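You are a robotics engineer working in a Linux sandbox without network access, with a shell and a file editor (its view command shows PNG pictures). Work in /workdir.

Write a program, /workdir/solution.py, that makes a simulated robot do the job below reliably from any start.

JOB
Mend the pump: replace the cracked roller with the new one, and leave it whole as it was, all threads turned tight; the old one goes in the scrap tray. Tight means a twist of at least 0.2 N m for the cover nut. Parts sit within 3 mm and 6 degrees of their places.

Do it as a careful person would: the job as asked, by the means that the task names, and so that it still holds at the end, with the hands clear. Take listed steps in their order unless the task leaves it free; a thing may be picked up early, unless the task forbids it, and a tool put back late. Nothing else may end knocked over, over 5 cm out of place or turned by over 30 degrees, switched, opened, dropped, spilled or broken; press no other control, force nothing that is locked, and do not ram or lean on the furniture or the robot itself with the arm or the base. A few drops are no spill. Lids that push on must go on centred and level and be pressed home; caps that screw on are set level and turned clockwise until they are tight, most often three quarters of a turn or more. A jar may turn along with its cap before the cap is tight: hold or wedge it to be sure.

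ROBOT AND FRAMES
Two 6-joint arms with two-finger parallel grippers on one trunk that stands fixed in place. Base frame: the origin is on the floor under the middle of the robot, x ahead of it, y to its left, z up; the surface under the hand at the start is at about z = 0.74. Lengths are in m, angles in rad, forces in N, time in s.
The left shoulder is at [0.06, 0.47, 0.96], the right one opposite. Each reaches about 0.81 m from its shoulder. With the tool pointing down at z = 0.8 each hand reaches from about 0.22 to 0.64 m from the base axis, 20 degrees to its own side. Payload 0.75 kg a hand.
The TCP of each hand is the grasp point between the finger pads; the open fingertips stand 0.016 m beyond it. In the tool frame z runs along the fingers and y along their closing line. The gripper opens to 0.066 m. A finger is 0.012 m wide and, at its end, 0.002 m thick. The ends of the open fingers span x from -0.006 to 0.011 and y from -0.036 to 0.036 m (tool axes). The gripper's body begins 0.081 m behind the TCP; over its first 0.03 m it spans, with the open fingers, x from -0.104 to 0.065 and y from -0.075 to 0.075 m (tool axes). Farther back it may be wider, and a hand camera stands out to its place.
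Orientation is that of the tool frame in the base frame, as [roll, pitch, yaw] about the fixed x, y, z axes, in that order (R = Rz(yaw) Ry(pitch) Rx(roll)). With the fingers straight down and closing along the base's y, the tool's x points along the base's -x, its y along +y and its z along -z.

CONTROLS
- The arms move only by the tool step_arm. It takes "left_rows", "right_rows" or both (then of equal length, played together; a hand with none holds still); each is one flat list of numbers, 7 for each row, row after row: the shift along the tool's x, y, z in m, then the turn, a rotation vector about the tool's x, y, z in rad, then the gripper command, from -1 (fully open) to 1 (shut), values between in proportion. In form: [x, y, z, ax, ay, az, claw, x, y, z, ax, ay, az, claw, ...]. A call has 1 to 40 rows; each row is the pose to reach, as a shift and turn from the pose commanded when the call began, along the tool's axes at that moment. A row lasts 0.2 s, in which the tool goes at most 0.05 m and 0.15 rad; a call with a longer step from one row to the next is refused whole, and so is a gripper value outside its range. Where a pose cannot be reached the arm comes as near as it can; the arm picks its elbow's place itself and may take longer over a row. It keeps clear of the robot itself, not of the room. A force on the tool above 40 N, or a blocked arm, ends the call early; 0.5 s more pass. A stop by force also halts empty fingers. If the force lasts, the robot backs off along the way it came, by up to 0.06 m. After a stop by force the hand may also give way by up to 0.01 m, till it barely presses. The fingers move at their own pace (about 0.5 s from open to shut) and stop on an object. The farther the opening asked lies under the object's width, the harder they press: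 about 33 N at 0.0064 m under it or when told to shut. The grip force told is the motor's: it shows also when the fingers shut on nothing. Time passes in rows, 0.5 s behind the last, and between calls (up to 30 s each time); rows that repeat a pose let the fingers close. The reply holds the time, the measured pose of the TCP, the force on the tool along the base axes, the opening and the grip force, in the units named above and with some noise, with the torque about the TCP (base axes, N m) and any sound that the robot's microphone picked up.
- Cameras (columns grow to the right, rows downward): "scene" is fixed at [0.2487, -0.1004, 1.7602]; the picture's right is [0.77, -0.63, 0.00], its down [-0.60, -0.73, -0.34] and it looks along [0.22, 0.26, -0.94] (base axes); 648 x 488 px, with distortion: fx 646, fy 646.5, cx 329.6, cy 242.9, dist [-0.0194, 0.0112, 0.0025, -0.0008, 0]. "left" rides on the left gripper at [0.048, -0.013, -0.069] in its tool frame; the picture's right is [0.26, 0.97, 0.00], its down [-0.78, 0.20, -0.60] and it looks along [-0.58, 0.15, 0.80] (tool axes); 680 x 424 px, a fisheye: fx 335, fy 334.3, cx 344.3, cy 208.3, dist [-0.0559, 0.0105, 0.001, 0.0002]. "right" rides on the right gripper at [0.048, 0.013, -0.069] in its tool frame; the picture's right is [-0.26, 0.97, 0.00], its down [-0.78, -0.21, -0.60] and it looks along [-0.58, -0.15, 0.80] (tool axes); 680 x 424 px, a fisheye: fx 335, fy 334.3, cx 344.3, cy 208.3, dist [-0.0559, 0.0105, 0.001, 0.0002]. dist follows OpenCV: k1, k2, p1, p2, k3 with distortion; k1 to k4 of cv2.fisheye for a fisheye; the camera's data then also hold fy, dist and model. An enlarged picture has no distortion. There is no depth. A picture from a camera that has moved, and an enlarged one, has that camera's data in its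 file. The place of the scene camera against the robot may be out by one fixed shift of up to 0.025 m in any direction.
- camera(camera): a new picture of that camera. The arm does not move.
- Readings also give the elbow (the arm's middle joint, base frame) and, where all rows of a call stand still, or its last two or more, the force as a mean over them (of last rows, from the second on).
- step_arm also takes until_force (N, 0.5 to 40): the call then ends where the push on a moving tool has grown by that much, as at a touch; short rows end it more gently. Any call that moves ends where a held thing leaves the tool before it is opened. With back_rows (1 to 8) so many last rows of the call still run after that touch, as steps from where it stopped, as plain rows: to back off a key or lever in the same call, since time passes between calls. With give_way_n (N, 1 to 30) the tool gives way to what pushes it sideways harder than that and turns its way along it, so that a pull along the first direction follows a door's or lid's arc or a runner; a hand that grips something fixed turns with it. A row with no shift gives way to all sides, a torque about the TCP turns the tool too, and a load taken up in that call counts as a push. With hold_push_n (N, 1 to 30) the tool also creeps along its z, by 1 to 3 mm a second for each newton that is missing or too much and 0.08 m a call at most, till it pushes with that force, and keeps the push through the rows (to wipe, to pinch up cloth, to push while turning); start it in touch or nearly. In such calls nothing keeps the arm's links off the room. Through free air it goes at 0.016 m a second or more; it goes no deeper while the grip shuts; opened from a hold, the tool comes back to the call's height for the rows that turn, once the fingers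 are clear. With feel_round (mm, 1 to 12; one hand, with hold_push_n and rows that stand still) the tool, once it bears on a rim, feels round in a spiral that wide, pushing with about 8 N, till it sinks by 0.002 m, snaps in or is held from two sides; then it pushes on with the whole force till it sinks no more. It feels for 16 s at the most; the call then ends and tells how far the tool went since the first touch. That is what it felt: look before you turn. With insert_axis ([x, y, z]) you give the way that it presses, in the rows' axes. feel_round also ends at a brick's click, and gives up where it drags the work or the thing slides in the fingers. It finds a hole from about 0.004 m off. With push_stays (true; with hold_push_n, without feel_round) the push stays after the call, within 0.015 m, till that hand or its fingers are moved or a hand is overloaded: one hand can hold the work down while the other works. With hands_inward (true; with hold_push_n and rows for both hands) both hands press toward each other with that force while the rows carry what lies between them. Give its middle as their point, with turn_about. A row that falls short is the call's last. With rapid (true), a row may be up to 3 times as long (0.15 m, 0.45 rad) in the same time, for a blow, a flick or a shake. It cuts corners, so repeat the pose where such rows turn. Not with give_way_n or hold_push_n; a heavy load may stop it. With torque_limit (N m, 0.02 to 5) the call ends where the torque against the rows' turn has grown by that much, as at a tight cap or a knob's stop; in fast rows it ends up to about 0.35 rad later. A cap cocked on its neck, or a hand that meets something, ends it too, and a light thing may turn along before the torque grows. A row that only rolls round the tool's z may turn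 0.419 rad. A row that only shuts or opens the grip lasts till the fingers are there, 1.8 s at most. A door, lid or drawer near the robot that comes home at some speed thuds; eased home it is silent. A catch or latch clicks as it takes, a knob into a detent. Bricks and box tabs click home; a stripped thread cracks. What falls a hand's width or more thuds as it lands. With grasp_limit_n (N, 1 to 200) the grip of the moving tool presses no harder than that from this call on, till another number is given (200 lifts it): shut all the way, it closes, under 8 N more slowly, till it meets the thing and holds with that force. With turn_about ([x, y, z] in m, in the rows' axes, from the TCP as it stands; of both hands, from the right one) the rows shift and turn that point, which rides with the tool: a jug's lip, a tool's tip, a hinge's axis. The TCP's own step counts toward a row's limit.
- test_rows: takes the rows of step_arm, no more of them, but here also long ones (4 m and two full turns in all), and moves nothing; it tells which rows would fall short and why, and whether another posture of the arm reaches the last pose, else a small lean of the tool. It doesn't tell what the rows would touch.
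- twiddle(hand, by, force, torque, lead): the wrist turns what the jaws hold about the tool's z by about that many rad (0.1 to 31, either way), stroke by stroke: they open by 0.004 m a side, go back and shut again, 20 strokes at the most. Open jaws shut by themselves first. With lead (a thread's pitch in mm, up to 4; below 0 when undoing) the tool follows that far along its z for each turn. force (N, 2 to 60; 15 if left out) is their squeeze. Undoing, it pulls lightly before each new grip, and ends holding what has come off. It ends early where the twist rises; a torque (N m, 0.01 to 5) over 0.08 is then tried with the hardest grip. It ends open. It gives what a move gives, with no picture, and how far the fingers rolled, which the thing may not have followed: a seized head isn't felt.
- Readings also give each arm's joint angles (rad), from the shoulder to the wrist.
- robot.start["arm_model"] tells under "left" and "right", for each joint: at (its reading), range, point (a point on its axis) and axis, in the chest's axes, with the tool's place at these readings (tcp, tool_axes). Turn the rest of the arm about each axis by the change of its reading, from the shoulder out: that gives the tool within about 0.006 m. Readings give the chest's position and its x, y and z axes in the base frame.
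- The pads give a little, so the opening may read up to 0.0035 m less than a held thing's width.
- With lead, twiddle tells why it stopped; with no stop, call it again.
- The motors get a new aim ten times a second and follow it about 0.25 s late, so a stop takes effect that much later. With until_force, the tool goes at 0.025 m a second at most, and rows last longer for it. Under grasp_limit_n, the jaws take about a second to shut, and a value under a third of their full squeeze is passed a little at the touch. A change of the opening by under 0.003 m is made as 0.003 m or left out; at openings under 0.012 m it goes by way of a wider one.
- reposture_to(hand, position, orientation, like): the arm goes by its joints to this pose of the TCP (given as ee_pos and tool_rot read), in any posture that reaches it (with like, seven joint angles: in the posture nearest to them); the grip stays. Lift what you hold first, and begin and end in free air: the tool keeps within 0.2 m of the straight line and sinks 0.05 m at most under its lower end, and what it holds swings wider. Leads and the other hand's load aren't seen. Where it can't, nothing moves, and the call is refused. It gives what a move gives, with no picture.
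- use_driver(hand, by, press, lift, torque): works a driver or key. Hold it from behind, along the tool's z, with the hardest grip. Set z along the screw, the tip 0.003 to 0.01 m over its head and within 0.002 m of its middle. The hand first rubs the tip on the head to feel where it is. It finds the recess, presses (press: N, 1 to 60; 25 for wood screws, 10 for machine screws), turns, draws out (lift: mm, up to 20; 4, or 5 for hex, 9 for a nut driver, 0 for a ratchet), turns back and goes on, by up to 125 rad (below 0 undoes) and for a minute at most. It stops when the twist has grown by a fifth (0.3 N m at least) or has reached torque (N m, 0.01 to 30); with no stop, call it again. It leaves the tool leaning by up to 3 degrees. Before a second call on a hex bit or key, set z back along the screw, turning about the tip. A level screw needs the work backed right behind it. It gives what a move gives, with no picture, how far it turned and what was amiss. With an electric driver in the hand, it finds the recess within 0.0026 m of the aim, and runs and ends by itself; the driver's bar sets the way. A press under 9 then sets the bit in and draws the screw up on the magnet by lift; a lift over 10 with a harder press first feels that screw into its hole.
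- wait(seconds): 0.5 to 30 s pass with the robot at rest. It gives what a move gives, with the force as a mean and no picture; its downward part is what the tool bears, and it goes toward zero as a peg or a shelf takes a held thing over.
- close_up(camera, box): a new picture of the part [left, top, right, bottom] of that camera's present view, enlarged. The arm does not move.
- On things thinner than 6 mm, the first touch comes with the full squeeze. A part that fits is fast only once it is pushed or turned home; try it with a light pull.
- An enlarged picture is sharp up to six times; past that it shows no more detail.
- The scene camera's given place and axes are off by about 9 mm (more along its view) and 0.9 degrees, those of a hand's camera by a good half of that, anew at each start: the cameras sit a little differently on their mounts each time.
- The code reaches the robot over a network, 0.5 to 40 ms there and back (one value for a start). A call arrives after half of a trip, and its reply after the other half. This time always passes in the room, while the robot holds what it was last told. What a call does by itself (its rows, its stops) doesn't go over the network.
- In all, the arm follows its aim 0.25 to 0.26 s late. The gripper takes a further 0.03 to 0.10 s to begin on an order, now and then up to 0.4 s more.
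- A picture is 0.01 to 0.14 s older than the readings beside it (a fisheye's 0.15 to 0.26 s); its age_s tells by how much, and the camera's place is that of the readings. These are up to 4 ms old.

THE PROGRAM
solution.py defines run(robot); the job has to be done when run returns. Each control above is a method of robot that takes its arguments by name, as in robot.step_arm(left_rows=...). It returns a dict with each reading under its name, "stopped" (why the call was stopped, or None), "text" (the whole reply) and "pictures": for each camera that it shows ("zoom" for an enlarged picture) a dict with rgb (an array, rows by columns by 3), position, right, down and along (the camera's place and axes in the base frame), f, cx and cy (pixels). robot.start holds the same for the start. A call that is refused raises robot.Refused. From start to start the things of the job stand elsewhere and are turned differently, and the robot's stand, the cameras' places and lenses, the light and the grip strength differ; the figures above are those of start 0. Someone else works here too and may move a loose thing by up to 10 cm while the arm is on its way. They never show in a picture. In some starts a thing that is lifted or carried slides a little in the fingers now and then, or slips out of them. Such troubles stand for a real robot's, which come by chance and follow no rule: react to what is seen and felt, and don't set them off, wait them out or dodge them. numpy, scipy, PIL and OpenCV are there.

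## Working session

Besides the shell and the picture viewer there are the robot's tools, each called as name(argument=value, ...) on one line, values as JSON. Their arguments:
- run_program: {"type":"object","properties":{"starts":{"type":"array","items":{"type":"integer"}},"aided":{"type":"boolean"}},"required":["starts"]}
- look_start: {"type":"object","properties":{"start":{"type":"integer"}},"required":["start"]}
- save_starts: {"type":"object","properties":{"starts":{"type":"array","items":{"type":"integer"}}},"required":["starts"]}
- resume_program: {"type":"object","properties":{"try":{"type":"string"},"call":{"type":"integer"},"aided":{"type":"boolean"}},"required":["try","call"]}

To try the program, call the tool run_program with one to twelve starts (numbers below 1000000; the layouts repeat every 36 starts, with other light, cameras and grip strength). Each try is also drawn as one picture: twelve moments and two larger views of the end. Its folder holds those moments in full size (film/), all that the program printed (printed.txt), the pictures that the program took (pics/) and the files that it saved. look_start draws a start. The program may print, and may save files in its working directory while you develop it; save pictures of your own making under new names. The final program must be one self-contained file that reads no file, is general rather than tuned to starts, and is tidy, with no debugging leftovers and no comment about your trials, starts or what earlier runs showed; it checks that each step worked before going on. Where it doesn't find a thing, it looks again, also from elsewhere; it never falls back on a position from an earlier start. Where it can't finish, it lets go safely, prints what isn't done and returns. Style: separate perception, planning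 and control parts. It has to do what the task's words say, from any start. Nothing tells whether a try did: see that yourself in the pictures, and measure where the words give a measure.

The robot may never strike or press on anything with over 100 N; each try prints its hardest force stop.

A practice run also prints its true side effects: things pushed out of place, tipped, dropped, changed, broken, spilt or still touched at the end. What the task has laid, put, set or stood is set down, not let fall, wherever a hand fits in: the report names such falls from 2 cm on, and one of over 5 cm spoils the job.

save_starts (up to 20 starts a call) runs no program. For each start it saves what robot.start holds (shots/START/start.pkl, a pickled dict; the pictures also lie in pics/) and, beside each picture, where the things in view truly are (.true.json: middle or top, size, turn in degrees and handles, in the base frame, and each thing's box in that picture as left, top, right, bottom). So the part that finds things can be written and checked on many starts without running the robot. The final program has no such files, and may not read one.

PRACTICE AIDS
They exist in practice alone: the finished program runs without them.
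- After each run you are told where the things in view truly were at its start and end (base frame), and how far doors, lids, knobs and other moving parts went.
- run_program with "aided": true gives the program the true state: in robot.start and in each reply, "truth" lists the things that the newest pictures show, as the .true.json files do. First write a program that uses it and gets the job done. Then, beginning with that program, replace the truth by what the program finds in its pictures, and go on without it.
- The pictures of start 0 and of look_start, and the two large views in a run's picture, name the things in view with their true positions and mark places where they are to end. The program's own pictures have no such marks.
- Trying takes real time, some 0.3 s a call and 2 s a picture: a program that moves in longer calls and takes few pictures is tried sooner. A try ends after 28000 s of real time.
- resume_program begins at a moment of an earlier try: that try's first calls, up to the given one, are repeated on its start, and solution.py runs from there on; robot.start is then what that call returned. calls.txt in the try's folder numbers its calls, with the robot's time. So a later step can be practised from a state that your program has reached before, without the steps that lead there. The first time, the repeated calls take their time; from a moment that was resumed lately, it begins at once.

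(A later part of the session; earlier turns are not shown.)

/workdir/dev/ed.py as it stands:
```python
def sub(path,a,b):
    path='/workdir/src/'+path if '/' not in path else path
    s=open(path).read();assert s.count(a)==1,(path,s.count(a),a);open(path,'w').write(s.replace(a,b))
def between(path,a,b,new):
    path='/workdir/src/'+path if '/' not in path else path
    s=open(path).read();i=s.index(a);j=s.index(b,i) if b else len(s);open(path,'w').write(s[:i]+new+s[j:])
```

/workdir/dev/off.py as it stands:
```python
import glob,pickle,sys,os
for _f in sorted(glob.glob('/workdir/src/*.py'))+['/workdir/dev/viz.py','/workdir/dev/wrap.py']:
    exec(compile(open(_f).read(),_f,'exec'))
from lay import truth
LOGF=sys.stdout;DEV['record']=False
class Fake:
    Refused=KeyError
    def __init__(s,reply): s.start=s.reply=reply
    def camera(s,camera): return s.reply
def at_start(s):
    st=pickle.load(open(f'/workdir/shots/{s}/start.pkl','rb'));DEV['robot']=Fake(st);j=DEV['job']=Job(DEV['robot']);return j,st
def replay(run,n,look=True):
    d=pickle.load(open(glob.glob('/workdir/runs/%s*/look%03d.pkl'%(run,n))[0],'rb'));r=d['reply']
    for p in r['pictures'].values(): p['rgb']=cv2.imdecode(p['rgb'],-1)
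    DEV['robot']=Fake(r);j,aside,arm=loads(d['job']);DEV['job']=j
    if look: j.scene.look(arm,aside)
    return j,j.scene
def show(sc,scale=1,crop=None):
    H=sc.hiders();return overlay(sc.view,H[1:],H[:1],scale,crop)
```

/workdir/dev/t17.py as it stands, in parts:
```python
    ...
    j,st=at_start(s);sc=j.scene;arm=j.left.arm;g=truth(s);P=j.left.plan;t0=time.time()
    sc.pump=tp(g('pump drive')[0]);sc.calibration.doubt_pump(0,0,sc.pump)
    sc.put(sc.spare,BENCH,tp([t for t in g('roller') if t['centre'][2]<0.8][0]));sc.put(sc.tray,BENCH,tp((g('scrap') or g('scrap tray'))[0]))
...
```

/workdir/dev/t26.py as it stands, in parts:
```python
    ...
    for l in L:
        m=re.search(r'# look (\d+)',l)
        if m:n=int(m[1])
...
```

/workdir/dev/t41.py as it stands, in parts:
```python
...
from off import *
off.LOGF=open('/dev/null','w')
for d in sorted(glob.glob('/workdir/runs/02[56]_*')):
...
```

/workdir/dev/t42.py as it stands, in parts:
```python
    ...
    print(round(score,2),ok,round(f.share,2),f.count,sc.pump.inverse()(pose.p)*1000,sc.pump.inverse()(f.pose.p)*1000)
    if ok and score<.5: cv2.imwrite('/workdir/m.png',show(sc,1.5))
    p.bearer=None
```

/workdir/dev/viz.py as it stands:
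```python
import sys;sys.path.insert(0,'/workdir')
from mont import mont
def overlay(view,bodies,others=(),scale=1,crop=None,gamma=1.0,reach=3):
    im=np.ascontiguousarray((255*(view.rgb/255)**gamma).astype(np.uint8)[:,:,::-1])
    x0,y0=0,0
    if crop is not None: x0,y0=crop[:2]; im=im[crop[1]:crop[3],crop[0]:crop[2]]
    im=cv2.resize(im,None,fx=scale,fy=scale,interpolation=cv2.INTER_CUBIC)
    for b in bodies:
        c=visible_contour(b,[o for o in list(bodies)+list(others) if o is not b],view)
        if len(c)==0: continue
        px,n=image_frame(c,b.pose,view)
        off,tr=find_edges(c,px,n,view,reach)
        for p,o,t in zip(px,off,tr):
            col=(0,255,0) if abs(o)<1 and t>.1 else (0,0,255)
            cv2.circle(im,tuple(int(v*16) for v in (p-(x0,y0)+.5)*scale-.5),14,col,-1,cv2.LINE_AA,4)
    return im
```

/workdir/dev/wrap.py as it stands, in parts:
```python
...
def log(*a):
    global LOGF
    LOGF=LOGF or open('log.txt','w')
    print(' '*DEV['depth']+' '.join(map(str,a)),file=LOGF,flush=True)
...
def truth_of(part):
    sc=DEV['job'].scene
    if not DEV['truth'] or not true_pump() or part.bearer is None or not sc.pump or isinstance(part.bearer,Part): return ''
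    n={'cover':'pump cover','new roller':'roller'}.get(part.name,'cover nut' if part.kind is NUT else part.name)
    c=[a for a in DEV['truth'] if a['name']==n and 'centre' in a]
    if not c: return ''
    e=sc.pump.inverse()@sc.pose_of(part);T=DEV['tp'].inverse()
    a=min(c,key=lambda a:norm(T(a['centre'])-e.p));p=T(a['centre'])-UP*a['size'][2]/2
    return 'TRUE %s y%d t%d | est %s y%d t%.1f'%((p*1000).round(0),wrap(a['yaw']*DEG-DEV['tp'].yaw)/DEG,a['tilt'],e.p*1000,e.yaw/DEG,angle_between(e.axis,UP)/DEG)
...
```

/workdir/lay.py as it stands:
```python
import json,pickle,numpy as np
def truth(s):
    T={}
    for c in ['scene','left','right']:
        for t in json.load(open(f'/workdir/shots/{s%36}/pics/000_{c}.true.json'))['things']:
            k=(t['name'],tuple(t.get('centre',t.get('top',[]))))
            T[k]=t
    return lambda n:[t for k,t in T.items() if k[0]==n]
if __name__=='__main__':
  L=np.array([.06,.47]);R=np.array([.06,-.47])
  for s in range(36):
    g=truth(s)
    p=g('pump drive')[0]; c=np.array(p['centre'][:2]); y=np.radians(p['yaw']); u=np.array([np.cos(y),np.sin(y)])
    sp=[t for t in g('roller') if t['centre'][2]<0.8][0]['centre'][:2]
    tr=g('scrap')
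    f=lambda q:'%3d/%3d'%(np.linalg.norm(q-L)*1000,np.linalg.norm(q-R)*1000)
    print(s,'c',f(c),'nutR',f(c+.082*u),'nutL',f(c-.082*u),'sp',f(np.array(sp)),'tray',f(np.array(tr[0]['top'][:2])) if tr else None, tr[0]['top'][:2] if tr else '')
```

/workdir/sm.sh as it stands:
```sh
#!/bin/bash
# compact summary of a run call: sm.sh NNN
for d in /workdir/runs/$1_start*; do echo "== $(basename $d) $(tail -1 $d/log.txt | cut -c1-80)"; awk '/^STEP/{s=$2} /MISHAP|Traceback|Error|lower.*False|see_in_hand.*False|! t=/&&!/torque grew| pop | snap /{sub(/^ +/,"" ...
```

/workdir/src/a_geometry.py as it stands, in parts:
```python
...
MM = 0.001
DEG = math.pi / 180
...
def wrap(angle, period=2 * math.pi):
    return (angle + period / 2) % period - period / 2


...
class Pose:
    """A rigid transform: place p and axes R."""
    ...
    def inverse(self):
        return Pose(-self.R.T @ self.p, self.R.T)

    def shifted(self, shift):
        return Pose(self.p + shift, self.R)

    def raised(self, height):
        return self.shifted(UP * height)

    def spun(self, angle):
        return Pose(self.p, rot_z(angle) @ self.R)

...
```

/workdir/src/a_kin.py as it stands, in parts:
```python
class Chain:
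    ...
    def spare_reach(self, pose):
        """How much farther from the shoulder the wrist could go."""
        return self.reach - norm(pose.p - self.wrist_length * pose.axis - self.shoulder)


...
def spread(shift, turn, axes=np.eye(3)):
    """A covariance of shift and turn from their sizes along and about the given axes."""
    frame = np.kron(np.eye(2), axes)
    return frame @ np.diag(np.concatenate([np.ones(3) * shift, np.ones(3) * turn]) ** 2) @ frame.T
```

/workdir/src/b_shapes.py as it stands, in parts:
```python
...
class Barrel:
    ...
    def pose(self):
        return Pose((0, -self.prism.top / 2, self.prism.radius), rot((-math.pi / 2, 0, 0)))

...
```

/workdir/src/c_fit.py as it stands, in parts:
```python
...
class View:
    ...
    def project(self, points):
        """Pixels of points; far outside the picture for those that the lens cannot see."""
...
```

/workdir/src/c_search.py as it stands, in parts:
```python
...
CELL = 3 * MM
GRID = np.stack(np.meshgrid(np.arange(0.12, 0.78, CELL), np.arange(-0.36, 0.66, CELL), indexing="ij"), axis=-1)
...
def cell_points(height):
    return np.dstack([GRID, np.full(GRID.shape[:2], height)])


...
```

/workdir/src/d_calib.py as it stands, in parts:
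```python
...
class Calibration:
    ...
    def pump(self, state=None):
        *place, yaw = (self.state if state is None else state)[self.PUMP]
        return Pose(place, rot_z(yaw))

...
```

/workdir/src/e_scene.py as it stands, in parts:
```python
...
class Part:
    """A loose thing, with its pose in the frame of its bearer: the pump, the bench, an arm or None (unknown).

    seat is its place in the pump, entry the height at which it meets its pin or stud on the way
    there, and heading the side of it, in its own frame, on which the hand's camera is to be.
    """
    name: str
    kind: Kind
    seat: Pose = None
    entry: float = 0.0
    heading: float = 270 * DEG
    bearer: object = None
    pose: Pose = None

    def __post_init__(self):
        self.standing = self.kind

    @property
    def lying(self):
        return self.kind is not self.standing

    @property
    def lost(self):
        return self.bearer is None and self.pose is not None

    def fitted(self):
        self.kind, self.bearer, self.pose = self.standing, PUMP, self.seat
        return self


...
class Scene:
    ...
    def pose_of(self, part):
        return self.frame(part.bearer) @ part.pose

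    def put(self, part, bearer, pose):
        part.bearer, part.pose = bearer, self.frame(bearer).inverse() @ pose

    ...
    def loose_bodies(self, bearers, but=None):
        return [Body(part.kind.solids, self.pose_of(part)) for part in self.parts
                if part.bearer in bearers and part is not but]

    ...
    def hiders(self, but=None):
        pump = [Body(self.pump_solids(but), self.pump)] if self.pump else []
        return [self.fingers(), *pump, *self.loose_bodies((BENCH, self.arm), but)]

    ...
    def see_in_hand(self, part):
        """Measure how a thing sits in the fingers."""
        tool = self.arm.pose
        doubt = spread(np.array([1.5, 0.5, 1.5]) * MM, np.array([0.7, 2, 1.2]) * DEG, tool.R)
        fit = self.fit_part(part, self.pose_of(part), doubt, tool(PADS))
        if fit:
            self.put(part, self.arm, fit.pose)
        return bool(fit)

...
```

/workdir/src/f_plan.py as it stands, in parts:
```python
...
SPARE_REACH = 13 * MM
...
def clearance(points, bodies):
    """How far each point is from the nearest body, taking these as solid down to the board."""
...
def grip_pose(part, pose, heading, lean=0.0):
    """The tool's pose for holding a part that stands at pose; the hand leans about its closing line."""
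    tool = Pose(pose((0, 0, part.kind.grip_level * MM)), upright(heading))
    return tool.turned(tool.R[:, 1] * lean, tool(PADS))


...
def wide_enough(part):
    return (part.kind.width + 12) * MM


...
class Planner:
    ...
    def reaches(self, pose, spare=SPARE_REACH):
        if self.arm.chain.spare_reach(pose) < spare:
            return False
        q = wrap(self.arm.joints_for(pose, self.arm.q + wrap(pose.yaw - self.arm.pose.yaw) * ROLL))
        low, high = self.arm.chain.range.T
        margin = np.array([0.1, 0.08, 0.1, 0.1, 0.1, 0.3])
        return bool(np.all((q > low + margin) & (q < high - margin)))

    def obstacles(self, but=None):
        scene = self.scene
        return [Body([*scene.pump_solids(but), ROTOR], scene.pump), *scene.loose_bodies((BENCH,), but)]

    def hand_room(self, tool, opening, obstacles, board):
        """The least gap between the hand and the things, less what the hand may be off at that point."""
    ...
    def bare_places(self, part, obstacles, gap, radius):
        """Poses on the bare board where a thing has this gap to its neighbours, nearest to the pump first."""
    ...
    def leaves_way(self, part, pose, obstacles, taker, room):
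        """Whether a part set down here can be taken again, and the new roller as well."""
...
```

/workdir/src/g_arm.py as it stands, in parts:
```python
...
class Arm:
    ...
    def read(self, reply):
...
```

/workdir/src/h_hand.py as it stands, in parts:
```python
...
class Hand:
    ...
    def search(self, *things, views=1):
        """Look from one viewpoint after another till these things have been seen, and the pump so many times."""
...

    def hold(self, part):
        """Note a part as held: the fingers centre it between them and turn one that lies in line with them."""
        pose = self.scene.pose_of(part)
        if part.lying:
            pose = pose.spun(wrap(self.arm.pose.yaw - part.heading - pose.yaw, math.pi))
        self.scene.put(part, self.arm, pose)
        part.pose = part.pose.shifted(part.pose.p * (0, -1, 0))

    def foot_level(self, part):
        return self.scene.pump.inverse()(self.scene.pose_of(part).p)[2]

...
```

```bash
cd /workdir && ./sm.sh 036 | cut -c1-150
```

```text
== 036_start44 END t=1346
  [10] L322 = lower shaft cap . 0.1330 0.0120 -> False TRUE [  2.   1. 142.] y-152 t0 | est [  2.8   0.4 142.4] y-154 t0.6
  [13] L434 = lower right cover nut . 0.1060 0.0060 -> False TRUE [ 81.  -1. 111.] y-99 t1 | est [ 81.5   0.5 111.2] y64 t1.2
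  [14] L480 ! t=1257.9 stopped in row 1 (left hand): the force on the tool passed its limit at 40 N (the readings are from after the stop) None False 
  wring 0.3252 0.3258
== 036_start47 END t=1315
  [11] L330 = lower cover . 0.0950 0.0060 -> False TRUE [  2.   2. 114.] y0 t1 | est [  1.1   3.2 113.1] y0 t0.5
  [11] L338 = lower cover . 0.0950 0.0060 -> False TRUE [  2.   2. 114.] y0 t0 | est [  1.8   3.5 113. ] y0 t0.6
  [12] L371 = lower left cover nut . 0.1060 0.0060 -> False TRUE [-83.  -0. 111.] y165 t0 | est [-82.4  -1.  111.1] y-7 t0.2
  wring 0.3223 0.3244
== 036_start48 END t=1330
  [6] L183 ! t=555.3 stopped in row 2 (left hand): the force on the tool passed its limit at 40 N (the readings are from after the stop) None False w 
  wring 0.3315 0.3415
== 036_start50 END t=1362
  [8] L240 = lower new roller . 0.0820 0.0060 -> False TRUE [  1. -27. 118.] y-87 t1 | est [  1.1 -26.6 117.6] y114 t0.4
  [9] L268 ! t=661.3 stopped in row 6 (left hand): the held thing left the tool thud False w 0.0 F [ 0.1  0.2 -2.6]
  [9] L269 MISHAP Mishap('stopped in row 6 (left hand): the held thing left the tool') t=661
  [11] L352 = lower cover . 0.0950 0.0060 -> False TRUE [  2.   1. 113.] y2 t0 | est [  3.    1.  113.4] y0 t0.6
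  [11] L360 = lower cover . 0.0950 0.0060 -> False TRUE [  4.   1. 113.] y3 t0 | est [  4.2   0.6 113.4] y0 t0.5
  [11] L368 = lower cover . 0.0950 0.0060 -> False TRUE [  2.   3. 113.] y3 t0 | est [  2.5   2.9 113.2] y0 t0.4
  [11] L376 = lower cover . 0.0950 0.0060 -> False TRUE [ -0.  -2. 113.] y3 t0 | est [ -0.6  -1.8 113.5] y0 t0.3
  [11] L385 = lower cover . 0.0950 0.0060 -> False TRUE [ -0.   1. 113.] y3 t0 | est [ -0.8   1.2 113.1] y0 t0.1
  [11] L394 = lower cover . 0.0950 0.0060 -> False TRUE [  3.  -1. 113.] y3 t0 | est [  3.6  -0.8 113.4] y0 t0.6
  [11] L397 MISHAP Mishap('the cover does not go on') t=850
  [11] L428 = lower cover . 0.0950 0.0060 -> False TRUE [  1.   1. 113.] y3 t0 | est [  1.1   0.5 113.5] y0 t0.4
  [11] L436 = lower cover . 0.0950 0.0060 -> False TRUE [  1.  -1. 113.] y3 t0 | est [  1.2  -0.2 113.3] y0 t0.5
  [11] L445 = lower cover . 0.0950 0.0060 -> False TRUE [  2.   2. 113.] y2 t1 | est [  1.3   2.8 112.5] y0 t0.4
  [11] L454 = lower cover . 0.0950 0.0060 -> False TRUE [  0.  -1. 113.] y2 t0 | est [  0.1  -1.  113.5] y0 t0.3
  [11] L464 = lower cover . 0.0950 0.0060 -> False TRUE [  1.   0. 113.] y3 t0 | est [  1.6  -0.1 113.3] y0 t0.4
  [11] L472 = lower cover . 0.0950 0.0060 -> False TRUE [  1.   1. 113.] y3 t0 | est [  1.1  -0.2 111.9] y0 t0.2
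  [11] L475 MISHAP Mishap('the cover does not go on') t=947
  [11] L507 = lower cover . 0.0950 0.0060 -> False TRUE [  2.   1. 113.] y3 t0 | est [  2.9   0.7 113.6] y0 t0.7
  [11] L516 = lower cover . 0.0950 0.0060 -> False TRUE [  1.   1. 113.] y3 t0 | est [  0.9  -0.2 113.1] y0 t0.3
  [11] L524 = lower cover . 0.0950 0.0060 -> False TRUE [  1.   3. 113.] y2 t0 | est [  2.    2.7 113. ] y0 t0.3
  [11] L532 = lower cover . 0.0950 0.0060 -> False TRUE [ -1.  -0. 113.] y3 t0 | est [ -0.9  -1.2 113.1] y0 t0.1
  [11] L540 = lower cover . 0.0950 0.0060 -> False TRUE [ -2.   1. 113.] y2 t0 | est [ -1.3   0.7 113.1] y0 t0.3
  [11] L548 = lower cover . 0.0950 0.0060 -> False TRUE [  1.   0. 113.] y3 t0 | est [  1.8  -1.  113. ] y0 t0.3
  [11] L552 MISHAP Mishap('the cover does not go on') t=1034
  [11] L583 = lower cover . 0.0950 0.0060 -> False TRUE [  1.   1. 113.] y3 t0 | est [  1.7   0.2 113.4] y0 t0.5
  [11] L591 = lower cover . 0.0950 0.0060 -> False TRUE [ -1.   2. 113.] y3 t0 | est [ -0.3   1.  113.2] y0 t0.1
  [11] L599 = lower cover . 0.0950 0.0060 -> False TRUE [  1.   3. 113.] y2 t0 | est [  1.2   2.8 112.7] y0 t0.3
  [11] L608 = lower cover . 0.0950 0.0060 -> False TRUE [  0.   0. 113.] y3 t0 | est [  0.6  -0.6 113.4] y0 t0.3
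  [11] L616 = lower cover . 0.0950 0.0060 -> False TRUE [ -1.   2. 113.] y3 t0 | est [ -0.9   0.8 112.9] y0 t0.2
  [11] L625 = lower cover . 0.0950 0.0060 -> False TRUE [  3.   1. 113.] y3 t0 | est [  4.1  -0.6 113.3] y0 t0.7
  [11] L629 MISHAP Mishap('the cover does not go on') t=1124
  [11] L661 = lower cover . 0.0950 0.0060 -> False TRUE [  2.   1. 113.] y3 t0 | est [  3.2   0.7 113.6] y0 t0.7
  [11] L670 = lower cover . 0.0950 0.0060 -> False TRUE [ -1.   1. 113.] y3 t0 | est [ -0.    0.3 113.4] y0 t0.2
  [11] L679 = lower cover . 0.0950 0.0060 -> False TRUE [  2.   2. 113.] y3 t0 | est [  2.7   1.3 113.3] y0 t0.4
  [11] L688 = lower cover . 0.0950 0.0060 -> False TRUE [ -1.  -2. 113.] y3 t0 | est [ -1.2  -1.8 113.3] y0 t0.2
  [11] L697 = lower cover . 0.0950 0.0060 -> False TRUE [ -2.   1. 113.] y2 t0 | est [ -0.6   1.2 113.2] y0 t0.3
  [11] L706 = lower cover . 0.0950 0.0060 -> False TRUE [  4.   1. 113.] y3 t0 | est [  4.9  -0.2 113.2] y0 t0.4
  [11] L710 MISHAP Mishap('the cover does not go on') t=1226
  [11] L741 = lower cover . 0.0950 0.0060 -> False TRUE [  1.  -1. 113.] y2 t0 | est [  1.3  -1.5 113.3] y0 t0.5
  [11] L749 = lower cover . 0.0950 0.0060 -> False TRUE [ -2.   1. 113.] y3 t0 | est [ -1.    0.5 113.4] y0 t0.1
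  [11] L758 = lower cover . 0.0950 0.0060 -> False TRUE [  1.   2. 113.] y3 t0 | est [  2.3   1.  113.5] y0 t0.3
  [11] L766 = lower cover . 0.0950 0.0060 -> False TRUE [  3.   1. 113.] y3 t0 | est [  3.7  -0.9 113.4] y0 t0.4
  [11] L775 = lower cover . 0.0950 0.0060 -> False TRUE [  0.   2. 113.] y3 t0 | est [  0.3   1.4 113.2] y0 t0.6
  [11] L785 = lower cover . 0.0950 0.0060 -> False TRUE [  1.  -1. 113.] y3 t0 | est [  1.4  -1.4 113.3] y0 t0.4
  [11] L788 MISHAP Mishap('the cover does not go on') t=1337
  wring
== 036_start51 END t=268
  [2] L70 MISHAP Mishap('there is no room to set down the cover') t=222
  wring
== 036_start60 END t=1178
  [8] L239 = lower new roller . 0.0820 0.0060 -> False TRUE [  2. -25. 118.] y-49 t2 | est [  1.4 -24.2 117.9] y-34 t0.4
  wring 0.3227 0.3035
== 036_start62 END t=1222
  [8] L216 MISHAP Mishap('the new roller is no longer where it was') t=604
  wring 0.3415 0.3310
== 036_start63 END t=1570
  [9] L303 = lower roller plate . 0.1120 0.0060 -> False TRUE [  0.   1. 140.] y0 t1 | est [  1.3   0.6 141.8] y0 t0.3
  [11] L367 = lower cover . 0.0950 0.0060 -> False TRUE [  0.   1. 113.] y3 t0 | est [  0.7  -0.1 112.9] y0 t0.2
  [11] L376 = lower cover . 0.0950 0.0060 -> False TRUE [ -1.   1. 113.] y4 t0 | est [ -0.    0.7 112.8] y0 t0.2
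  [11] L385 = lower cover . 0.0950 0.0060 -> False TRUE [  2.   5. 113.] y3 t0 | est [  1.9   3.8 112.6] y0 t0.4
  [11] L394 = lower cover . 0.0950 0.0060 -> False TRUE [ -0.  -1. 113.] y4 t0 | est [ -0.4  -1.2 113.3] y0 t0.2
  [11] L403 = lower cover . 0.0950 0.0060 -> False TRUE [ -1.   1. 113.] y4 t0 | est [  0.1   0.9 113.1] y0 t0.0
  [11] L411 = lower cover . 0.0950 0.0060 -> False TRUE [  1.   1. 113.] y3 t0 | est [  2.   -0.7 112.8] y0 t0.2
  [11] L415 MISHAP Mishap('the cover does not go on') t=958
  [11] L447 = lower cover . 0.0950 0.0060 -> False TRUE [  1.   3. 113.] y3 t0 | est [  1.3   2.3 112.5] y0 t0.0
  [11] L456 = lower cover . 0.0950 0.0060 -> False TRUE [  1.  -0. 113.] y3 t0 | est [  1.9  -0.9 113.3] y0 t0.5
  [11] L464 = lower cover . 0.0950 0.0060 -> False TRUE [  3.   3. 114.] y4 t0 | est [  4.2   2.8 112.9] y0 t0.6
  [11] L472 = lower cover . 0.0950 0.0060 -> False TRUE [  2.  -1. 113.] y3 t0 | est [  3.4  -1.9 113.3] y0 t0.8
  [11] L480 = lower cover . 0.0950 0.0060 -> False TRUE [ -2.   1. 113.] y4 t0 | est [ -1.3   0.6 113. ] y0 t0.1
  [11] L489 = lower cover . 0.0950 0.0060 -> False TRUE [  2.  -1. 113.] y3 t0 | est [  1.8  -1.4 112.9] y0 t0.2
  [11] L492 MISHAP Mishap('the cover does not go on') t=1053
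  [11] L523 = lower cover . 0.0950 0.0060 -> False TRUE [  1.   1. 113.] y0 t0 | est [  2.2   1.2 112.1] y0 t0.6
  [13] L604 ! t=1324.6 stopped in row 35 (left hand): the held thing left the tool None False w 21.9 F [ 0.   0.2 -0.4]
  wring 0.3433 0.3298
== 036_start64 END t=1467
  [9] L296 = lower roller plate . 0.1120 0.0060 -> False TRUE [  0.   1. 142.] y0 t1 | est [ -0.3   0.9 141.7] y0 t0.2
  [12] L389 = lower left cover nut . 0.1060 0.0060 -> False TRUE [-81.  -1. 112.] y-40 t0 | est [-81.   -0.7 111.1] y-6 t0.2
  [14] L479 ! t=1378.1 stopped in row 1 (left hand): the force on the tool passed its limit at 42 N (the readings are from after the stop) None False 
  wring 0.3315 0.3348
== 036_start65 END t=1280
  [12] L367 = lower left cover nut . 0.1060 0.0060 -> False TRUE [-82.   2. 112.] y-100 t0 | est [-81.4   1.5 112.2] y-1 t0.2
  wring 0.3361 0.3247
== 036_start67 END t=1322
  [12] L357 = see_in_hand left cover nut -> False TRUE [-84.  -1. 123.] y-91 t4 | est [-83.8  -1.3 122.5] y0 t0.3
  [12] L360 = lower left cover nut . 0.1060 0.0060 -> False TRUE [-82.   2. 111.] y-91 t3 | est [-82.1   1.7 111. ] y0 t0.1
  [12] L369 = lower left cover nut . 0.1060 0.0060 -> False TRUE [-83.   0. 111.] y-91 t3 | est [-82.2   0.4 111.1] y0 t0.4
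  wring 0.3250 0.3275
== 036_start71 END t=1536
  [8] L302 = lower new roller . 0.0820 0.0060 -> False TRUE [  0. -25. 107.] y72 t1 | est [  0.5 -24.6 106.6] y92 t0.6
  [12] L437 = lower left cover nut . 0.1060 0.0060 -> False TRUE [-80.  -0. 111.] y-42 t1 | est [-80.5   0.6 111.2] y-5 t0.2
  [14] L534 ! t=1450.1 stopped in row 1 (left hand): the force on the tool passed its limit at 40 N (the readings are from after the stop) None False 
  wring 0.3387 0.3320
```

```bash
cd /workdir && for s in 50 63; do grep -n " cover " runs/036_start$s/log.txt | grep -v "nut\|STEP\|^[0-9]*: *>" | head -24 | cut -c1-150; echo; done; grep mount runs/036_start{50,63}/log.txt
```

```text
59:  = parking cover -> [318.  270.  752.2] TRUE [ 0.  0. 94.] y0 t0 | est [ 0. -0. 95.] y0 t0.0
102:  = parking cover -> [318.  270.  751.6] TRUE [ 0.  0. 94.] y0 t0 | est [ 0. -0. 95.] y0 t0.0
115: = hold cover -> None TRUE [ 1. -1. 96.] y0 t0 | est [-0. -0. 95.] y0 t0.0
122: = parking cover None -> [318.  270.  751.2] TRUE [  1.  -2. 122.] y0 t0 | est [  0.7  -1.  121. ] y0 t0.2
128:  . fit cover 1.00/126 d[-0.4  0.2  0.1] [-0.1 -0.1 -0.1]
129: = see_on_bench cover -> True TRUE [-184.   18.   -0.] y-71 t0 | est [-185.1   17.    -0.4] y-70 t0.1
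337:  . fit cover 1.00/126 d[-1.9 -2.2  0.2] [-0.1 -0.1 -0.5]
338: = see_on_bench cover -> True TRUE [-184.   18.   -0.] y-71 t0 | est [-185.    17.1   -0.2] y-70 t0.1
340:  . fit cover 0.99/125 d[-0.2  0.2 -0.2] [-0.  0. -0.]
341: = see_on_bench cover -> True TRUE [-184.   18.   -0.] y-71 t0 | est [-185.4   16.8   -0.4] y-70 t0.0
342: = hold cover -> None TRUE [-185.   19.    1.] y-71 t0 | est [-186.1   16.5   -0.4] y-70 t0.0
345:  . fit cover 0.77/43 d[-0.6 -0.  -0.2] [ 0.1  0.1 -2. ]
346: = see_in_hand cover -> True TRUE [  1.   0. 171.] y0 t0 | est [  0.7   0.3 171.5] y-2 t0.6
348:  . fit cover 0.86/56 d[-0.1 -0.   0.1] [ 0.   0.  -0.7]
349: = see_in_hand cover -> True TRUE [ -1.  -1. 122.] y2 t0 | est [ -1.2  -0.5 121.8] y0 t0.3
352: = lower cover . 0.0950 0.0060 -> False TRUE [  2.   1. 113.] y2 t0 | est [  3.    1.  113.4] y0 t0.6
356:  . fit cover 0.88/56 d[-0.  -0.  -0.1] [ 0.2  0.1 -0.1]
357: = see_in_hand cover -> True TRUE [  1.   1. 125.] y2 t0 | est [  0.2   0.6 124.3] y0 t0.1
360: = lower cover . 0.0950 0.0060 -> False TRUE [  4.   1. 113.] y3 t0 | est [  4.2   0.6 113.4] y0 t0.5
364:  . fit cover 0.87/55 d[ 0. -0. -0.] [ 0.1  0.1 -0. ]
365: = see_in_hand cover -> True TRUE [  2.  -0. 125.] y3 t0 | est [  2.4  -0.1 124.5] y0 t0.3
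368: = lower cover . 0.0950 0.0060 -> False TRUE [  2.   3. 113.] y3 t0 | est [  2.5   2.9 113.2] y0 t0.4
372:  . fit cover 0.84/54 d[-0. -0.  0.] [ 0.  0. -0.]
373: = see_in_hand cover -> True TRUE [  1.   1. 123.] y2 t0 | est [  0.2   0.2 122.9] y0 t0.2

77:  = parking cover -> [489.  198.  749.2] TRUE [ 0.  0. 94.] y0 t0 | est [ 0.  0. 95.] y0 t0.0
126:  = parking cover -> [489.  198.  749.4] TRUE [-0. -1. 94.] y0 t0 | est [ 0.  0. 95.] y0 t0.0
139: = hold cover -> None TRUE [-0. -1. 94.] y0 t0 | est [-0.  -0.1 95. ] y0 t0.0
146: = parking cover None -> [489.  198.  749.3] TRUE [ -0.  -1. 120.] y0 t0 | est [ -0.1  -0.5 119.4] y0 t0.1
152:  . fit cover 1.00/126 d[-0.5 -0.1 -0.7] [ 0.  -0.1 -0.1]
153: = see_on_bench cover -> True TRUE [-61. 154.  -0.] y12 t0 | est [-59.4 154.5  -0.4] y11 t0.1
351:  . fit cover 1.00/104 d[-3.7 -6.  -0.1] [-0.   0.  -0.6]
352: = see_on_bench cover -> True TRUE [-61. 154.  -0.] y12 t0 | est [-60.  154.8  -0.1] y11 t0.0
354:  . fit cover 1.00/126 d[-0.2 -0.1 -0.5] [-0.  0. -0.]
355: = see_on_bench cover -> True TRUE [-61. 154.  -0.] y12 t0 | est [-59.9 154.5  -0.5] y11 t0.0
356: = hold cover -> None TRUE [-61. 154.   1.] y12 t0 | est [-59.9 154.5  -0.5] y11 t0.0
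359:  . fit cover 0.78/43 d[-0.3 -0.4 -0.1] [ 0.1  0.1 -1.9]
360: = see_in_hand cover -> True TRUE [  0.  -2. 176.] y0 t1 | est [ -0.1  -1.9 176.2] y-1 t0.7
362:  . fit cover 0.89/54 d[-0.2 -0.1  0.1] [-0.   0.  -0.8]
363: = see_in_hand cover -> True TRUE [ -1.   0. 124.] y2 t0 | est [ -0.7  -0.4 123.6] y0 t0.2
367: = lower cover . 0.0950 0.0060 -> False TRUE [  0.   1. 113.] y3 t0 | est [  0.7  -0.1 112.9] y0 t0.2
372:  . fit cover 0.92/55 d[-0.1  0.   0. ] [ 0.   0.  -0.3]
373: = see_in_hand cover -> True TRUE [  0.   0. 125.] y3 t0 | est [  0.1  -0.6 124.1] y0 t0.2
376: = lower cover . 0.0950 0.0060 -> False TRUE [ -1.   1. 113.] y4 t0 | est [ -0.    0.7 112.8] y0 t0.2
381:  . fit cover 0.93/55 d[-0. -0. -0.] [ 0.2  0.2 -0. ]
382: = see_in_hand cover -> True TRUE [  0.   1. 126.] y3 t0 | est [  0.2   0.  125.6] y0 t0.2
385: = lower cover . 0.0950 0.0060 -> False TRUE [  2.   5. 113.] y3 t0 | est [  1.9   3.8 112.6] y0 t0.4
389:  . fit cover 0.88/52 d[-0.1 -0.   0.2] [ 0.   0.1 -0.1]
390: = see_in_hand cover -> True TRUE [  1.   2. 122.] y3 t0 | est [  0.9   1.4 121.9] y0 t0.3

runs/036_start50/log.txt: mount 1.00
runs/036_start50/log.txt: mount 1.00
runs/036_start50/log.txt: mount 0.84
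runs/036_start50/log.txt: mount 1.00
runs/036_start63/log.txt: mount 0.95
runs/036_start63/log.txt: mount 0.99
runs/036_start63/log.txt: mount 0.93
runs/036_start63/log.txt: mount 1.00
runs/036_start63/log.txt: ! t=1460.0 stopped in row 4 (left hand): the torque grew by the amount asked; the commanded pose is now the measured one None False w 24.0 F [ 3.2 -4.3  3.7]
runs/036_start63/log.txt: ! t=1534.5 stopped in row 6 (left hand): the torque grew by the amount asked; the commanded pose is now the measured one None False w 24.0 F [ 2.5 -1.2 -0.2]
```

```bash
cd /workdir && for d in runs/036_* runs/026_*; do echo "$(basename $d): $(grep '= see_in_hand cover\|= hold cover\|= see_on_bench cover' $d/log.txt | head -7 | sed -E 's/.*= (see_on_|see_in_)?([a-z]+) cover.*TRUE \[.*\] y(-?[0-9]+) t.*est \[.*\] y(-?[0-9]+) t.*/\2 \3 \4/' | awk '{d=($2-$3+450)%180-90; printf "%s:%d ",$1,d}')"; done
```

```text
036_start44: hold:0 bench:0 bench:0 bench:0 bench:0 hold:0 hand:0 
036_start47: hold:0 bench:0 bench:0 bench:0 hold:0 hand:0 hand:0 
036_start48: hold:0 bench:1 bench:1 bench:1 hold:1 hand:0 hand:0 
036_start50: hold:0 bench:-1 bench:-1 bench:-1 hold:-1 hand:2 hand:2 
036_start51: 
036_start60: hold:0 bench:0 bench:1 bench:1 hold:1 hand:0 hand:0 
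036_start62: hold:0 bench:0 bench:0 bench:0 hold:0 hand:0 hand:0 
036_start63: hold:0 bench:1 bench:1 bench:1 hold:1 hand:1 hand:2 
036_start64: hold:0 bench:1 bench:1 bench:1 bench:1 hold:1 hand:0 
036_start65: hold:0 bench:0 bench:0 bench:0 hold:0 hand:0 hand:0 
036_start67: hold:0 bench:-1 bench:0 bench:0 hold:0 hand:0 hand:0 
036_start71: hold:0 bench:0 bench:1 bench:1 bench:1 hold:1 hand:0 
026_start100: hold:0 bench:-1 bench:-1 bench:-1 bench:-1 bench:-1 bench:-1 
026_start101: hold:0 bench:-1 bench:-1 bench:-1 hold:-1 hand:0 hand:0 
026_start107: hold:0 bench:-1 bench:-1 bench:-1 hold:-1 hand:0 hand:0 
026_start78: hold:0 bench:1 bench:1 bench:1 hold:1 bench:0 bench:0 
026_start80: 
026_start83: hold:0 bench:0 bench:0 bench:0 hold:0 hand:0 hand:0 
026_start84: hold:0 bench:1 bench:1 bench:1 bench:1 hold:1 hand:0 
026_start90: hold:0 bench:0 bench:0 bench:1 bench:1 hold:1 hand:0 
026_start91: hold:0 bench:1 bench:1 bench:1 hold:1 hand:0 hand:0 
026_start96: hold:0 bench:0 bench:0 bench:0 hold:0 hand:0 hand:0 
026_start98: hold:0 bench:-1 bench:-1 bench:-1 hold:-1 hand:0 hand:0 
026_start99: hold:0 bench:-1 bench:-1 bench:-1 bench:-1 hold:-1 hand:0 
```

```bash
cd /workdir/dev && grep -n "# look" ../runs/036_start50/log.txt | awk -F: '$1>340&&$1<360'; grep -n "# look" ../runs/036_start63/log.txt | awk -F: '$1>356&&$1<375'; cat > t43.py <<'E'
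import off,sys
from off import *
off.LOGF=open('/dev/null','w')
ims=[]
for a in sys.argv[1:]:
    run,n=a.split(':');j,sc=replay(run,int(n));sc.see_in_hand(sc.cover)
    u=sc.view.project(sc.pose_of(sc.cover)((0,0,.07))[None])[0].astype(int)
    crop=(u[0]-130,max(0,u[1]-110),u[0]+130,max(0,u[1]-110)+220)
    ims.append(np.vstack([overlay(sc.view,[],[],3,crop,.6),overlay(sc.view,sc.loose_bodies((sc.arm,)),sc.hiders(sc.cover),3,crop,.6)]))
cv2.imwrite('/workdir/m.png',np.hstack(ims))
E
```

```text
344: # look 66 True 1 0.84/232 d[-0.2  0.4 -0.4] [-0.1  0.1  0.3]
347: # look 67 True 1 0.92/207 d[ 0.1  0.2 -0.1] [-0.  0. -0.]
355: # look 68 True 1 0.94/219 d[ 0.2 -0.1 -0.1] [-0.  0. -0.]
358: # look 69 True 1 0.89/264 d[ 0.3  0.4 -0.3] [ 0.   0.  -0.1]
361: # look 70 True 1 0.89/216 d[ 0.1  0.1 -0.2] [ 0.  0. -0.]
371: # look 71 True 1 0.90/222 d[ 0.1  0.1 -0. ] [ 0.  -0.  -0.1]
```

```bash
cd /workdir/dev && python3 t43.py 036_start50:68 036_start63:71
```

```text
(no output)
```

View /workdir/m.png

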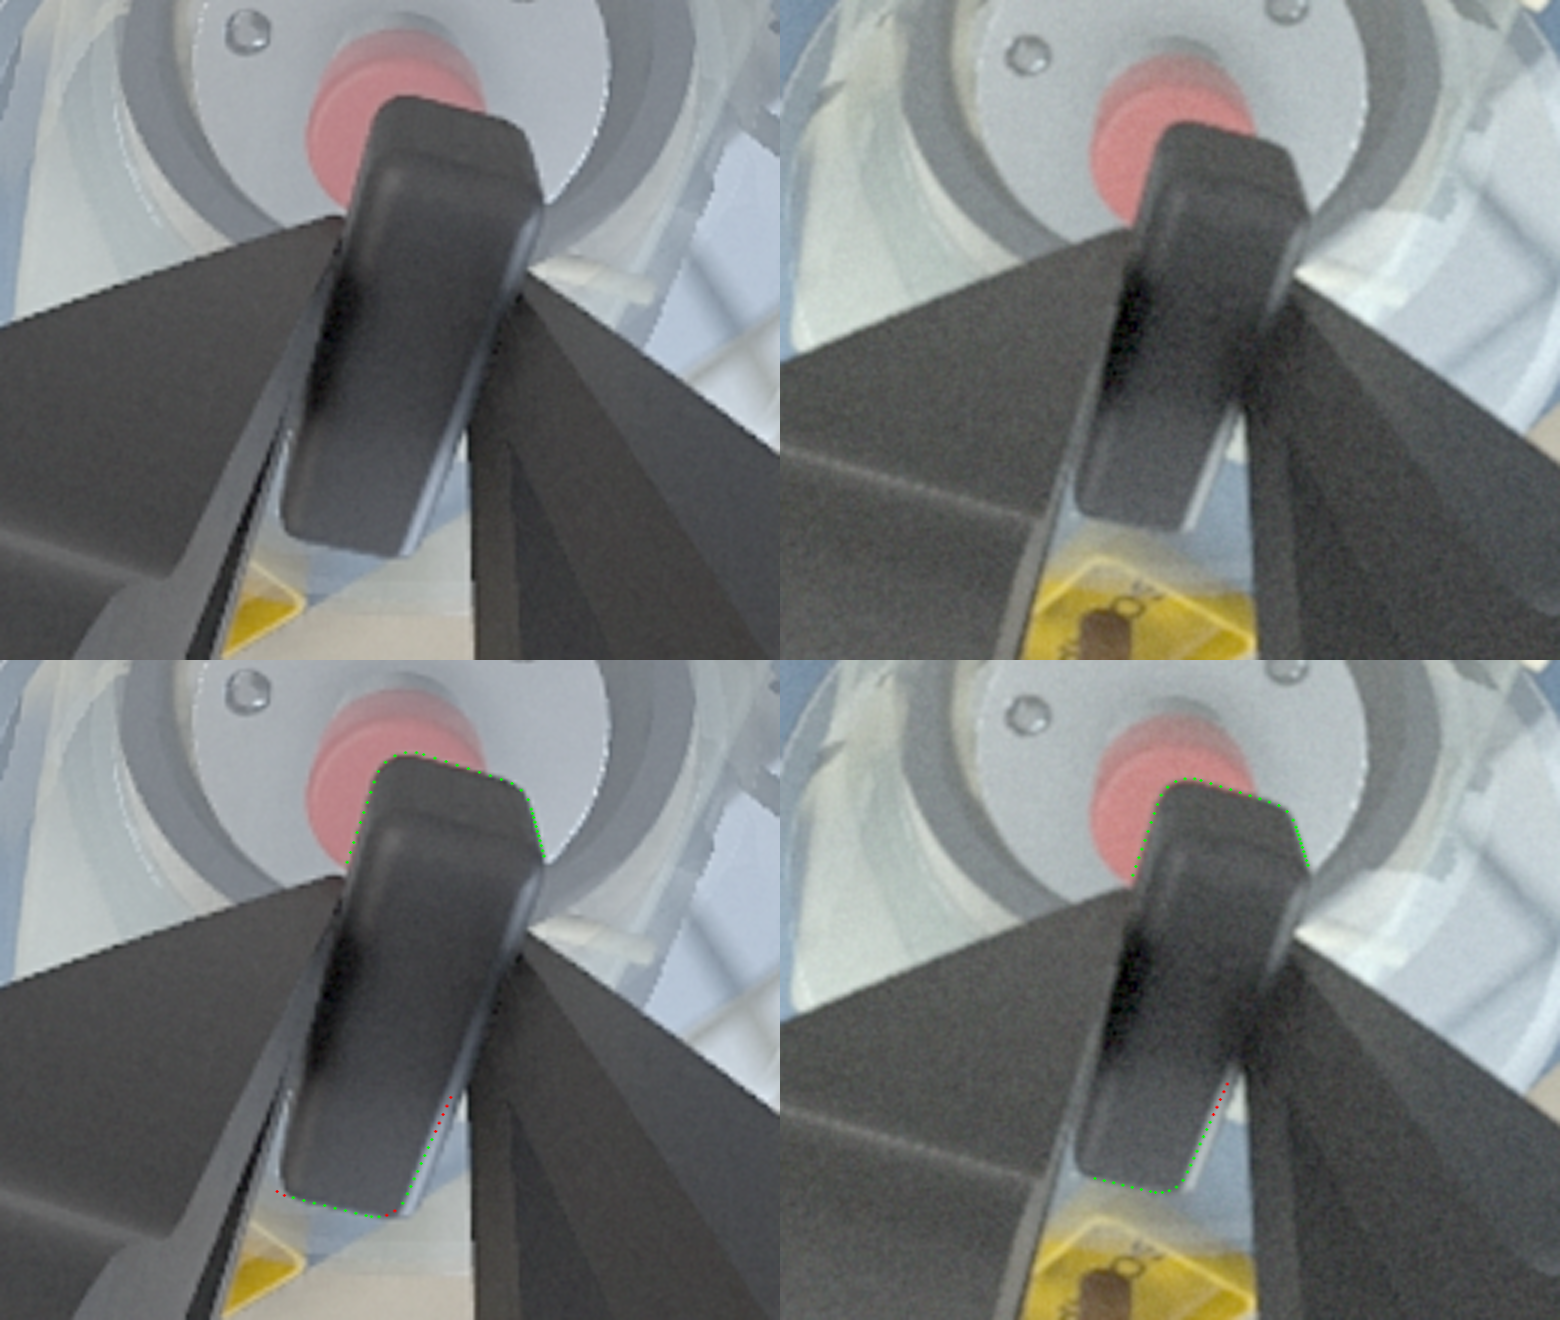

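```bash
cd /workdir/dev && cat > t44.py <<'E'
import off,sys,re
from off import *
off.LOGF=open('/dev/null','w')
for d in sorted(glob.glob('/workdir/runs/0[23][56]_*')):
    run=os.path.basename(d);L=open(d+'/log.txt').read().split('\n');looks=[];n=0
    for l in L:
        m=re.search(r'# look (\d+)',l)
        if m: n=int(m.group(1))
        if '= see_in_hand cover' in l: looks.append(n)
    out=[]
    for k in looks[:3]:
        try: j,sc=replay(run,k)
        except Exception as e: out.append('x');continue
        c=sc.cover;before=wrap(c.pose.inverse().yaw,math.pi)/DEG;sc.see_in_hand(c)
        T={a['name']:a for a in DEV['truth']}
        true=wrap((sc.arm.pose.yaw-sc.pump.yaw)-(T['pump cover']['yaw']-T['pump drive']['yaw'])*DEG,math.pi)/DEG if 'pump cover' in T and 'pump drive' in T else 99
        out.append('%.1f>%.1f (%.1f)'%(before,wrap(c.pose.inverse().yaw,math.pi)/DEG,true))
    if out: print(run,*out,sep='  ')
E
timeout 570 python3 t44.py
```

```text
025_start37  -0.0>0.1 (0.1)  0.1>0.1 (0.3)
025_start38  0.2>0.1 (0.2)  0.1>0.0 (-0.1)  0.0>-0.2 (0.1)
025_start41  -0.1>0.0 (0.2)  0.0>0.2 (0.3)
025_start44  -0.2>-0.4 (-0.4)  -0.4>-0.2 (-0.3)
025_start54  0.3>-0.0 (-0.5)  -0.0>-0.1 (0.1)
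025_start60  0.2>0.1 (-0.7)  0.1>0.2 (0.1)
025_start62  0.2>0.1 (-0.6)  0.1>0.1 (-0.7)
025_start70  -0.0>-0.0 (0.1)  -0.0>0.0 (-0.1)
026_start100  0.1>-0.0 (0.4)  -0.0>0.1 (0.0)
026_start101  -0.2>0.0 (0.1)  0.0>0.1 (0.1)
026_start107  -0.2>-0.1 (-0.1)  -0.1>-0.0 (-0.2)
026_start78  -0.1>0.2 (-0.0)  0.2>0.3 (0.2)
026_start83  0.1>0.1 (0.1)  0.1>0.2 (0.4)
026_start84  0.1>-0.1 (0.1)  -0.1>-0.1 (-0.1)
026_start90  -0.0>-0.1 (-0.6)  -0.1>-0.0 (0.2)
026_start91  0.0>0.1 (0.4)  0.1>0.1 (0.1)
026_start96  0.1>0.0 (-0.2)  0.0>0.1 (0.0)
026_start98  0.0>0.2 (0.2)  0.2>0.3 (0.1)
026_start99  -0.0>-0.4 (0.5)  -0.4>-0.3 (0.6)
036_start44  -0.2>-0.4 (0.2)  -0.4>-0.2 (-0.4)
036_start47  0.1>0.0 (0.2)  0.0>0.0 (0.0)  0.0>-0.0 (0.1)
036_start48  -0.1>0.0 (-0.2)  0.0>-0.0 (-0.7)
036_start50  0.0>2.0 (0.7)  2.0>2.7 (0.2)  2.7>2.9 (0.6)
036_start60  0.2>0.2 (0.2)  0.2>0.2 (0.2)
036_start62  0.2>0.4 (0.2)  0.4>0.5 (0.5)
036_start63  0.1>2.0 (0.2)  2.0>2.9 (-0.1)  2.9>3.1 (-0.3)
036_start64  -0.2>-0.1 (-0.3)  -0.1>-0.0 (0.0)
036_start65  0.3>0.2 (-0.1)  0.2>0.2 (0.1)
036_start67  -0.3>-0.1 (-0.1)  -0.1>-0.0 (-0.1)
036_start71  -0.1>-0.1 (-0.8)  -0.1>-0.1 (-0.4)
```

```bash
cd /workdir/dev && python3 - <<'E'
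from ed import *
between('h_hand.py','''    def hold(self, part):''','''    def foot_level''','''    def hold(self, part):
        self.scene.put(part, self.arm, self.scene.pose_of(part))
        part.square_up()

''')
sub('e_scene.py','''    def fitted(self):
''','''    @property
    def flat_sided(self):
        return self.kind.symmetry == math.pi

    def square_up(self):
        """The fingers centre a held thing between them, and turn one with flat sides in line with them."""
        turn = wrap(self.pose.inverse().yaw - self.heading, math.pi) if self.flat_sided else 0.0
        self.pose = self.pose.shifted(self.pose.p * (0, -1, 0)) @ Pose().spun(turn)

    def fitted(self):
''')
sub('e_scene.py','''        tool = self.arm.pose
        doubt = spread(np.array([1.5, 0.5, 1.5]) * MM, np.array([0.7, 2, 1.2]) * DEG, tool.R)
''','''        part.square_up()
        tool, twist = self.arm.pose, 0.05 if part.flat_sided else 1.2
        doubt = spread(np.array([1.5, 0.5, 1.5]) * MM, np.array([0.7, 2, twist]) * DEG, tool.R)
''')
E
cat ../src/a_geometry.py | sed -n 20,107p; timeout 500 python3 t44.py | grep "036_start\(50\|63\|44\|62\)"; sed -n 55,80p ../runs/036_start51/log.txt | cut -c1-150
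```

```text
DEG = math.pi / 180
UP = np.array([0.0, 0.0, 1.0])


def unit(v):
    v = np.asarray(v, float)
    return v / np.maximum(np.linalg.norm(v, axis=-1, keepdims=True), 1e-12)


def norm(v):
    return float(np.linalg.norm(v))


def wrap(angle, period=2 * math.pi):
    return (angle + period / 2) % period - period / 2


def ramp(values, low, high):
    return np.clip((values - low) / (high - low), 0, 1)


def circle(radius, count, first=0.0):
    angles = first + np.arange(count) * 2 * math.pi / count
    return radius * np.column_stack([np.cos(angles), np.sin(angles)])


def rot(vector):
    return Rotation.from_rotvec(np.asarray(vector, float)).as_matrix()


def rot_z(angle):
    return rot(UP * angle)


def upright(heading):
    """The tool's axes with the fingers down and its camera on the side of this heading."""
    return rot_z(heading) @ np.diag([1.0, -1.0, -1.0])


def rotvec(matrix):
    return Rotation.from_matrix(matrix).as_rotvec()


def swing(a, b):
    """The smallest rotation that takes direction a to direction b."""
    axis = np.cross(a, b)
    return rot(unit(axis) * math.atan2(norm(axis), float(np.dot(a, b))))


def angle_between(a, b):
    return math.atan2(norm(np.cross(a, b)), float(np.dot(a, b)))


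class Pose:
    """A rigid transform: place p and axes R."""

    def __init__(self, p=(0, 0, 0), R=np.eye(3)):
        self.p, self.R = np.array(p, float), np.array(R, float)

    def __matmul__(self, other):
        return Pose(self.R @ other.p + self.p, self.R @ other.R)

    def __call__(self, points):
        return np.asarray(points, float) @ self.R.T + self.p

    def inverse(self):
        return Pose(-self.R.T @ self.p, self.R.T)

    def shifted(self, shift):
        return Pose(self.p + shift, self.R)

    def raised(self, height):
        return self.shifted(UP * height)

    def spun(self, angle):
        return Pose(self.p, rot_z(angle) @ self.R)

    def turned(self, vector, about):
        turn = rot(vector)
        return Pose(about + turn @ (self.p - about), turn @ self.R)

    @property
    def axis(self):
        return self.R[:, 2]

    @property
    def yaw(self):
        return math.atan2(self.R[1, 0], self.R[0, 0])
036_start44  -0.2>-0.0 (0.2)  -0.4>-0.0 (-0.4)
036_start50  0.0>-0.0 (0.7)  2.0>-0.0 (0.2)  2.7>-0.0 (0.6)
036_start62  0.2>0.0 (0.2)  0.4>0.0 (0.5)
036_start63  0.1>0.0 (0.2)  2.0>0.0 (-0.1)  2.9>-0.0 (-0.3)
   . fit right cover nut 1.00/72 d[ 0.3 -0.2  1. ] [-0.1  0.   0. ]
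  = offset_from_seat right cover nut -> [0.2 0.3 5.9] TRUE [ 81.   1. 106.] y-176 t0 | est [ 82.   -0.  104.9] y0 t0.0
 = nut_height right cover nut -> 0.0059 TRUE [ 81.   1. 106.] y-176 t0 | est [ 82.   -0.  105.9] y0 t0.0
   # look 13 True 1 0.90/133 d[ 0.2 -0.2  0.6] [ 0.  -0.  -0.2]
   . fit right cover nut 0.99/71 d[ 0.3 -0.3  0. ] [-0.1  0.1  0. ]
  = offset_from_seat right cover nut -> [0.3 0.3 5.9] TRUE [ 82.   1. 106.] y-72 t0 | est [ 82.   -0.  105.9] y0 t0.0
 = nut_height right cover nut -> 0.0059 TRUE [ 82.   1. 106.] y-72 t0 | est [ 82.   -0.  105.9] y0 t0.0
> take_from_pump right cover nut t=204
 # look 14 True 1 0.89/144 d[-0.1 -0.1  0. ] [ 0.  -0.   0.2]
 # look 15 True 1 0.80/112 d[-0.1 -0.1  0.1] [ 0.  -0.1 -0. ]
 = hold right cover nut -> None TRUE [ 82.   1. 108.] y-70 t0 | est [ 82.    0.4 105.9] y0 t0.0
 > draw_off right cover nut t=219
  v off [ 0.2 -0.4  1.7] z 139.6 F [-0.9  0.4 -2. ] w 23.9
  v off [ 0.4 -0.8 -2.8] z 146.8 F [ 3.3 -4.9 -1.6] w 23.9
> park right cover nut t=222
MISHAP Mishap('there is no room to set down the cover') t=222
> get_clear t=222
 > search t=224
  # look 16 True 1 0.95/199 d[-0.3 -1.  -0.7] [-0.  0.  0.]
 > park right cover nut t=230
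> get_clear t=230
 > search t=232
  # look 17 True 1 0.92/195 d[-0.  -0.  -0.7] [0. 0. 0.]
 > park right cover nut t=233
> get_clear t=233
 > search t=235
```

```bash
cd /workdir/dev && cat > t45.py <<'E'
import off,sys,collections
from off import *
off.LOGF=open('/dev/null','w')
j,sc=replay(sys.argv[1],int(sys.argv[2]));pl=j.left.plan;p=sc.cover
board=sc.board();ob=pl.obstacles(p)
im=np.zeros((*board.shape,3),np.uint8);im[board]=(60,60,60);im[sc.floor>0]=(160,110,60);im[sc.floor<0]//=2
c=clearance(cell_points(sc.level).reshape(-1,3),ob).reshape(board.shape);im[c<=0]=(255,255,255)
cnt=collections.Counter()
grip=grip_pose(p,Pose(),p.heading)
for pose in pl.bare_places(p,ob,10*MM,.63):
    tool=pose@grip
    why='reach' if pl.arm.chain.spare_reach(tool)<SPARE_REACH else 'room' if pl.hand_room(tool.raised(.004),wide_enough(p),ob,board)<.002 else 'joints' if not pl.reaches(tool) else 'way' if not pl.leaves_way(p,pose,ob,pl,.002) else 'ok'
    cnt[why]+=1
    i,k=np.round((pose.p[:2]-GRID[0,0])/CELL).astype(int);im[i,k]={'reach':(0,0,255),'room':(0,255,255),'joints':(255,0,255),'way':(255,255,0),'ok':(0,255,0)}[why]
print(cnt)
cv2.imwrite('/workdir/m.png',cv2.resize(im[::-1,::-1],None,fx=3,fy=3,interpolation=cv2.INTER_NEAREST))
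E
python3 t45.py 036_start51 16
```

```text
Counter({'reach': 10, 'way': 5})
```

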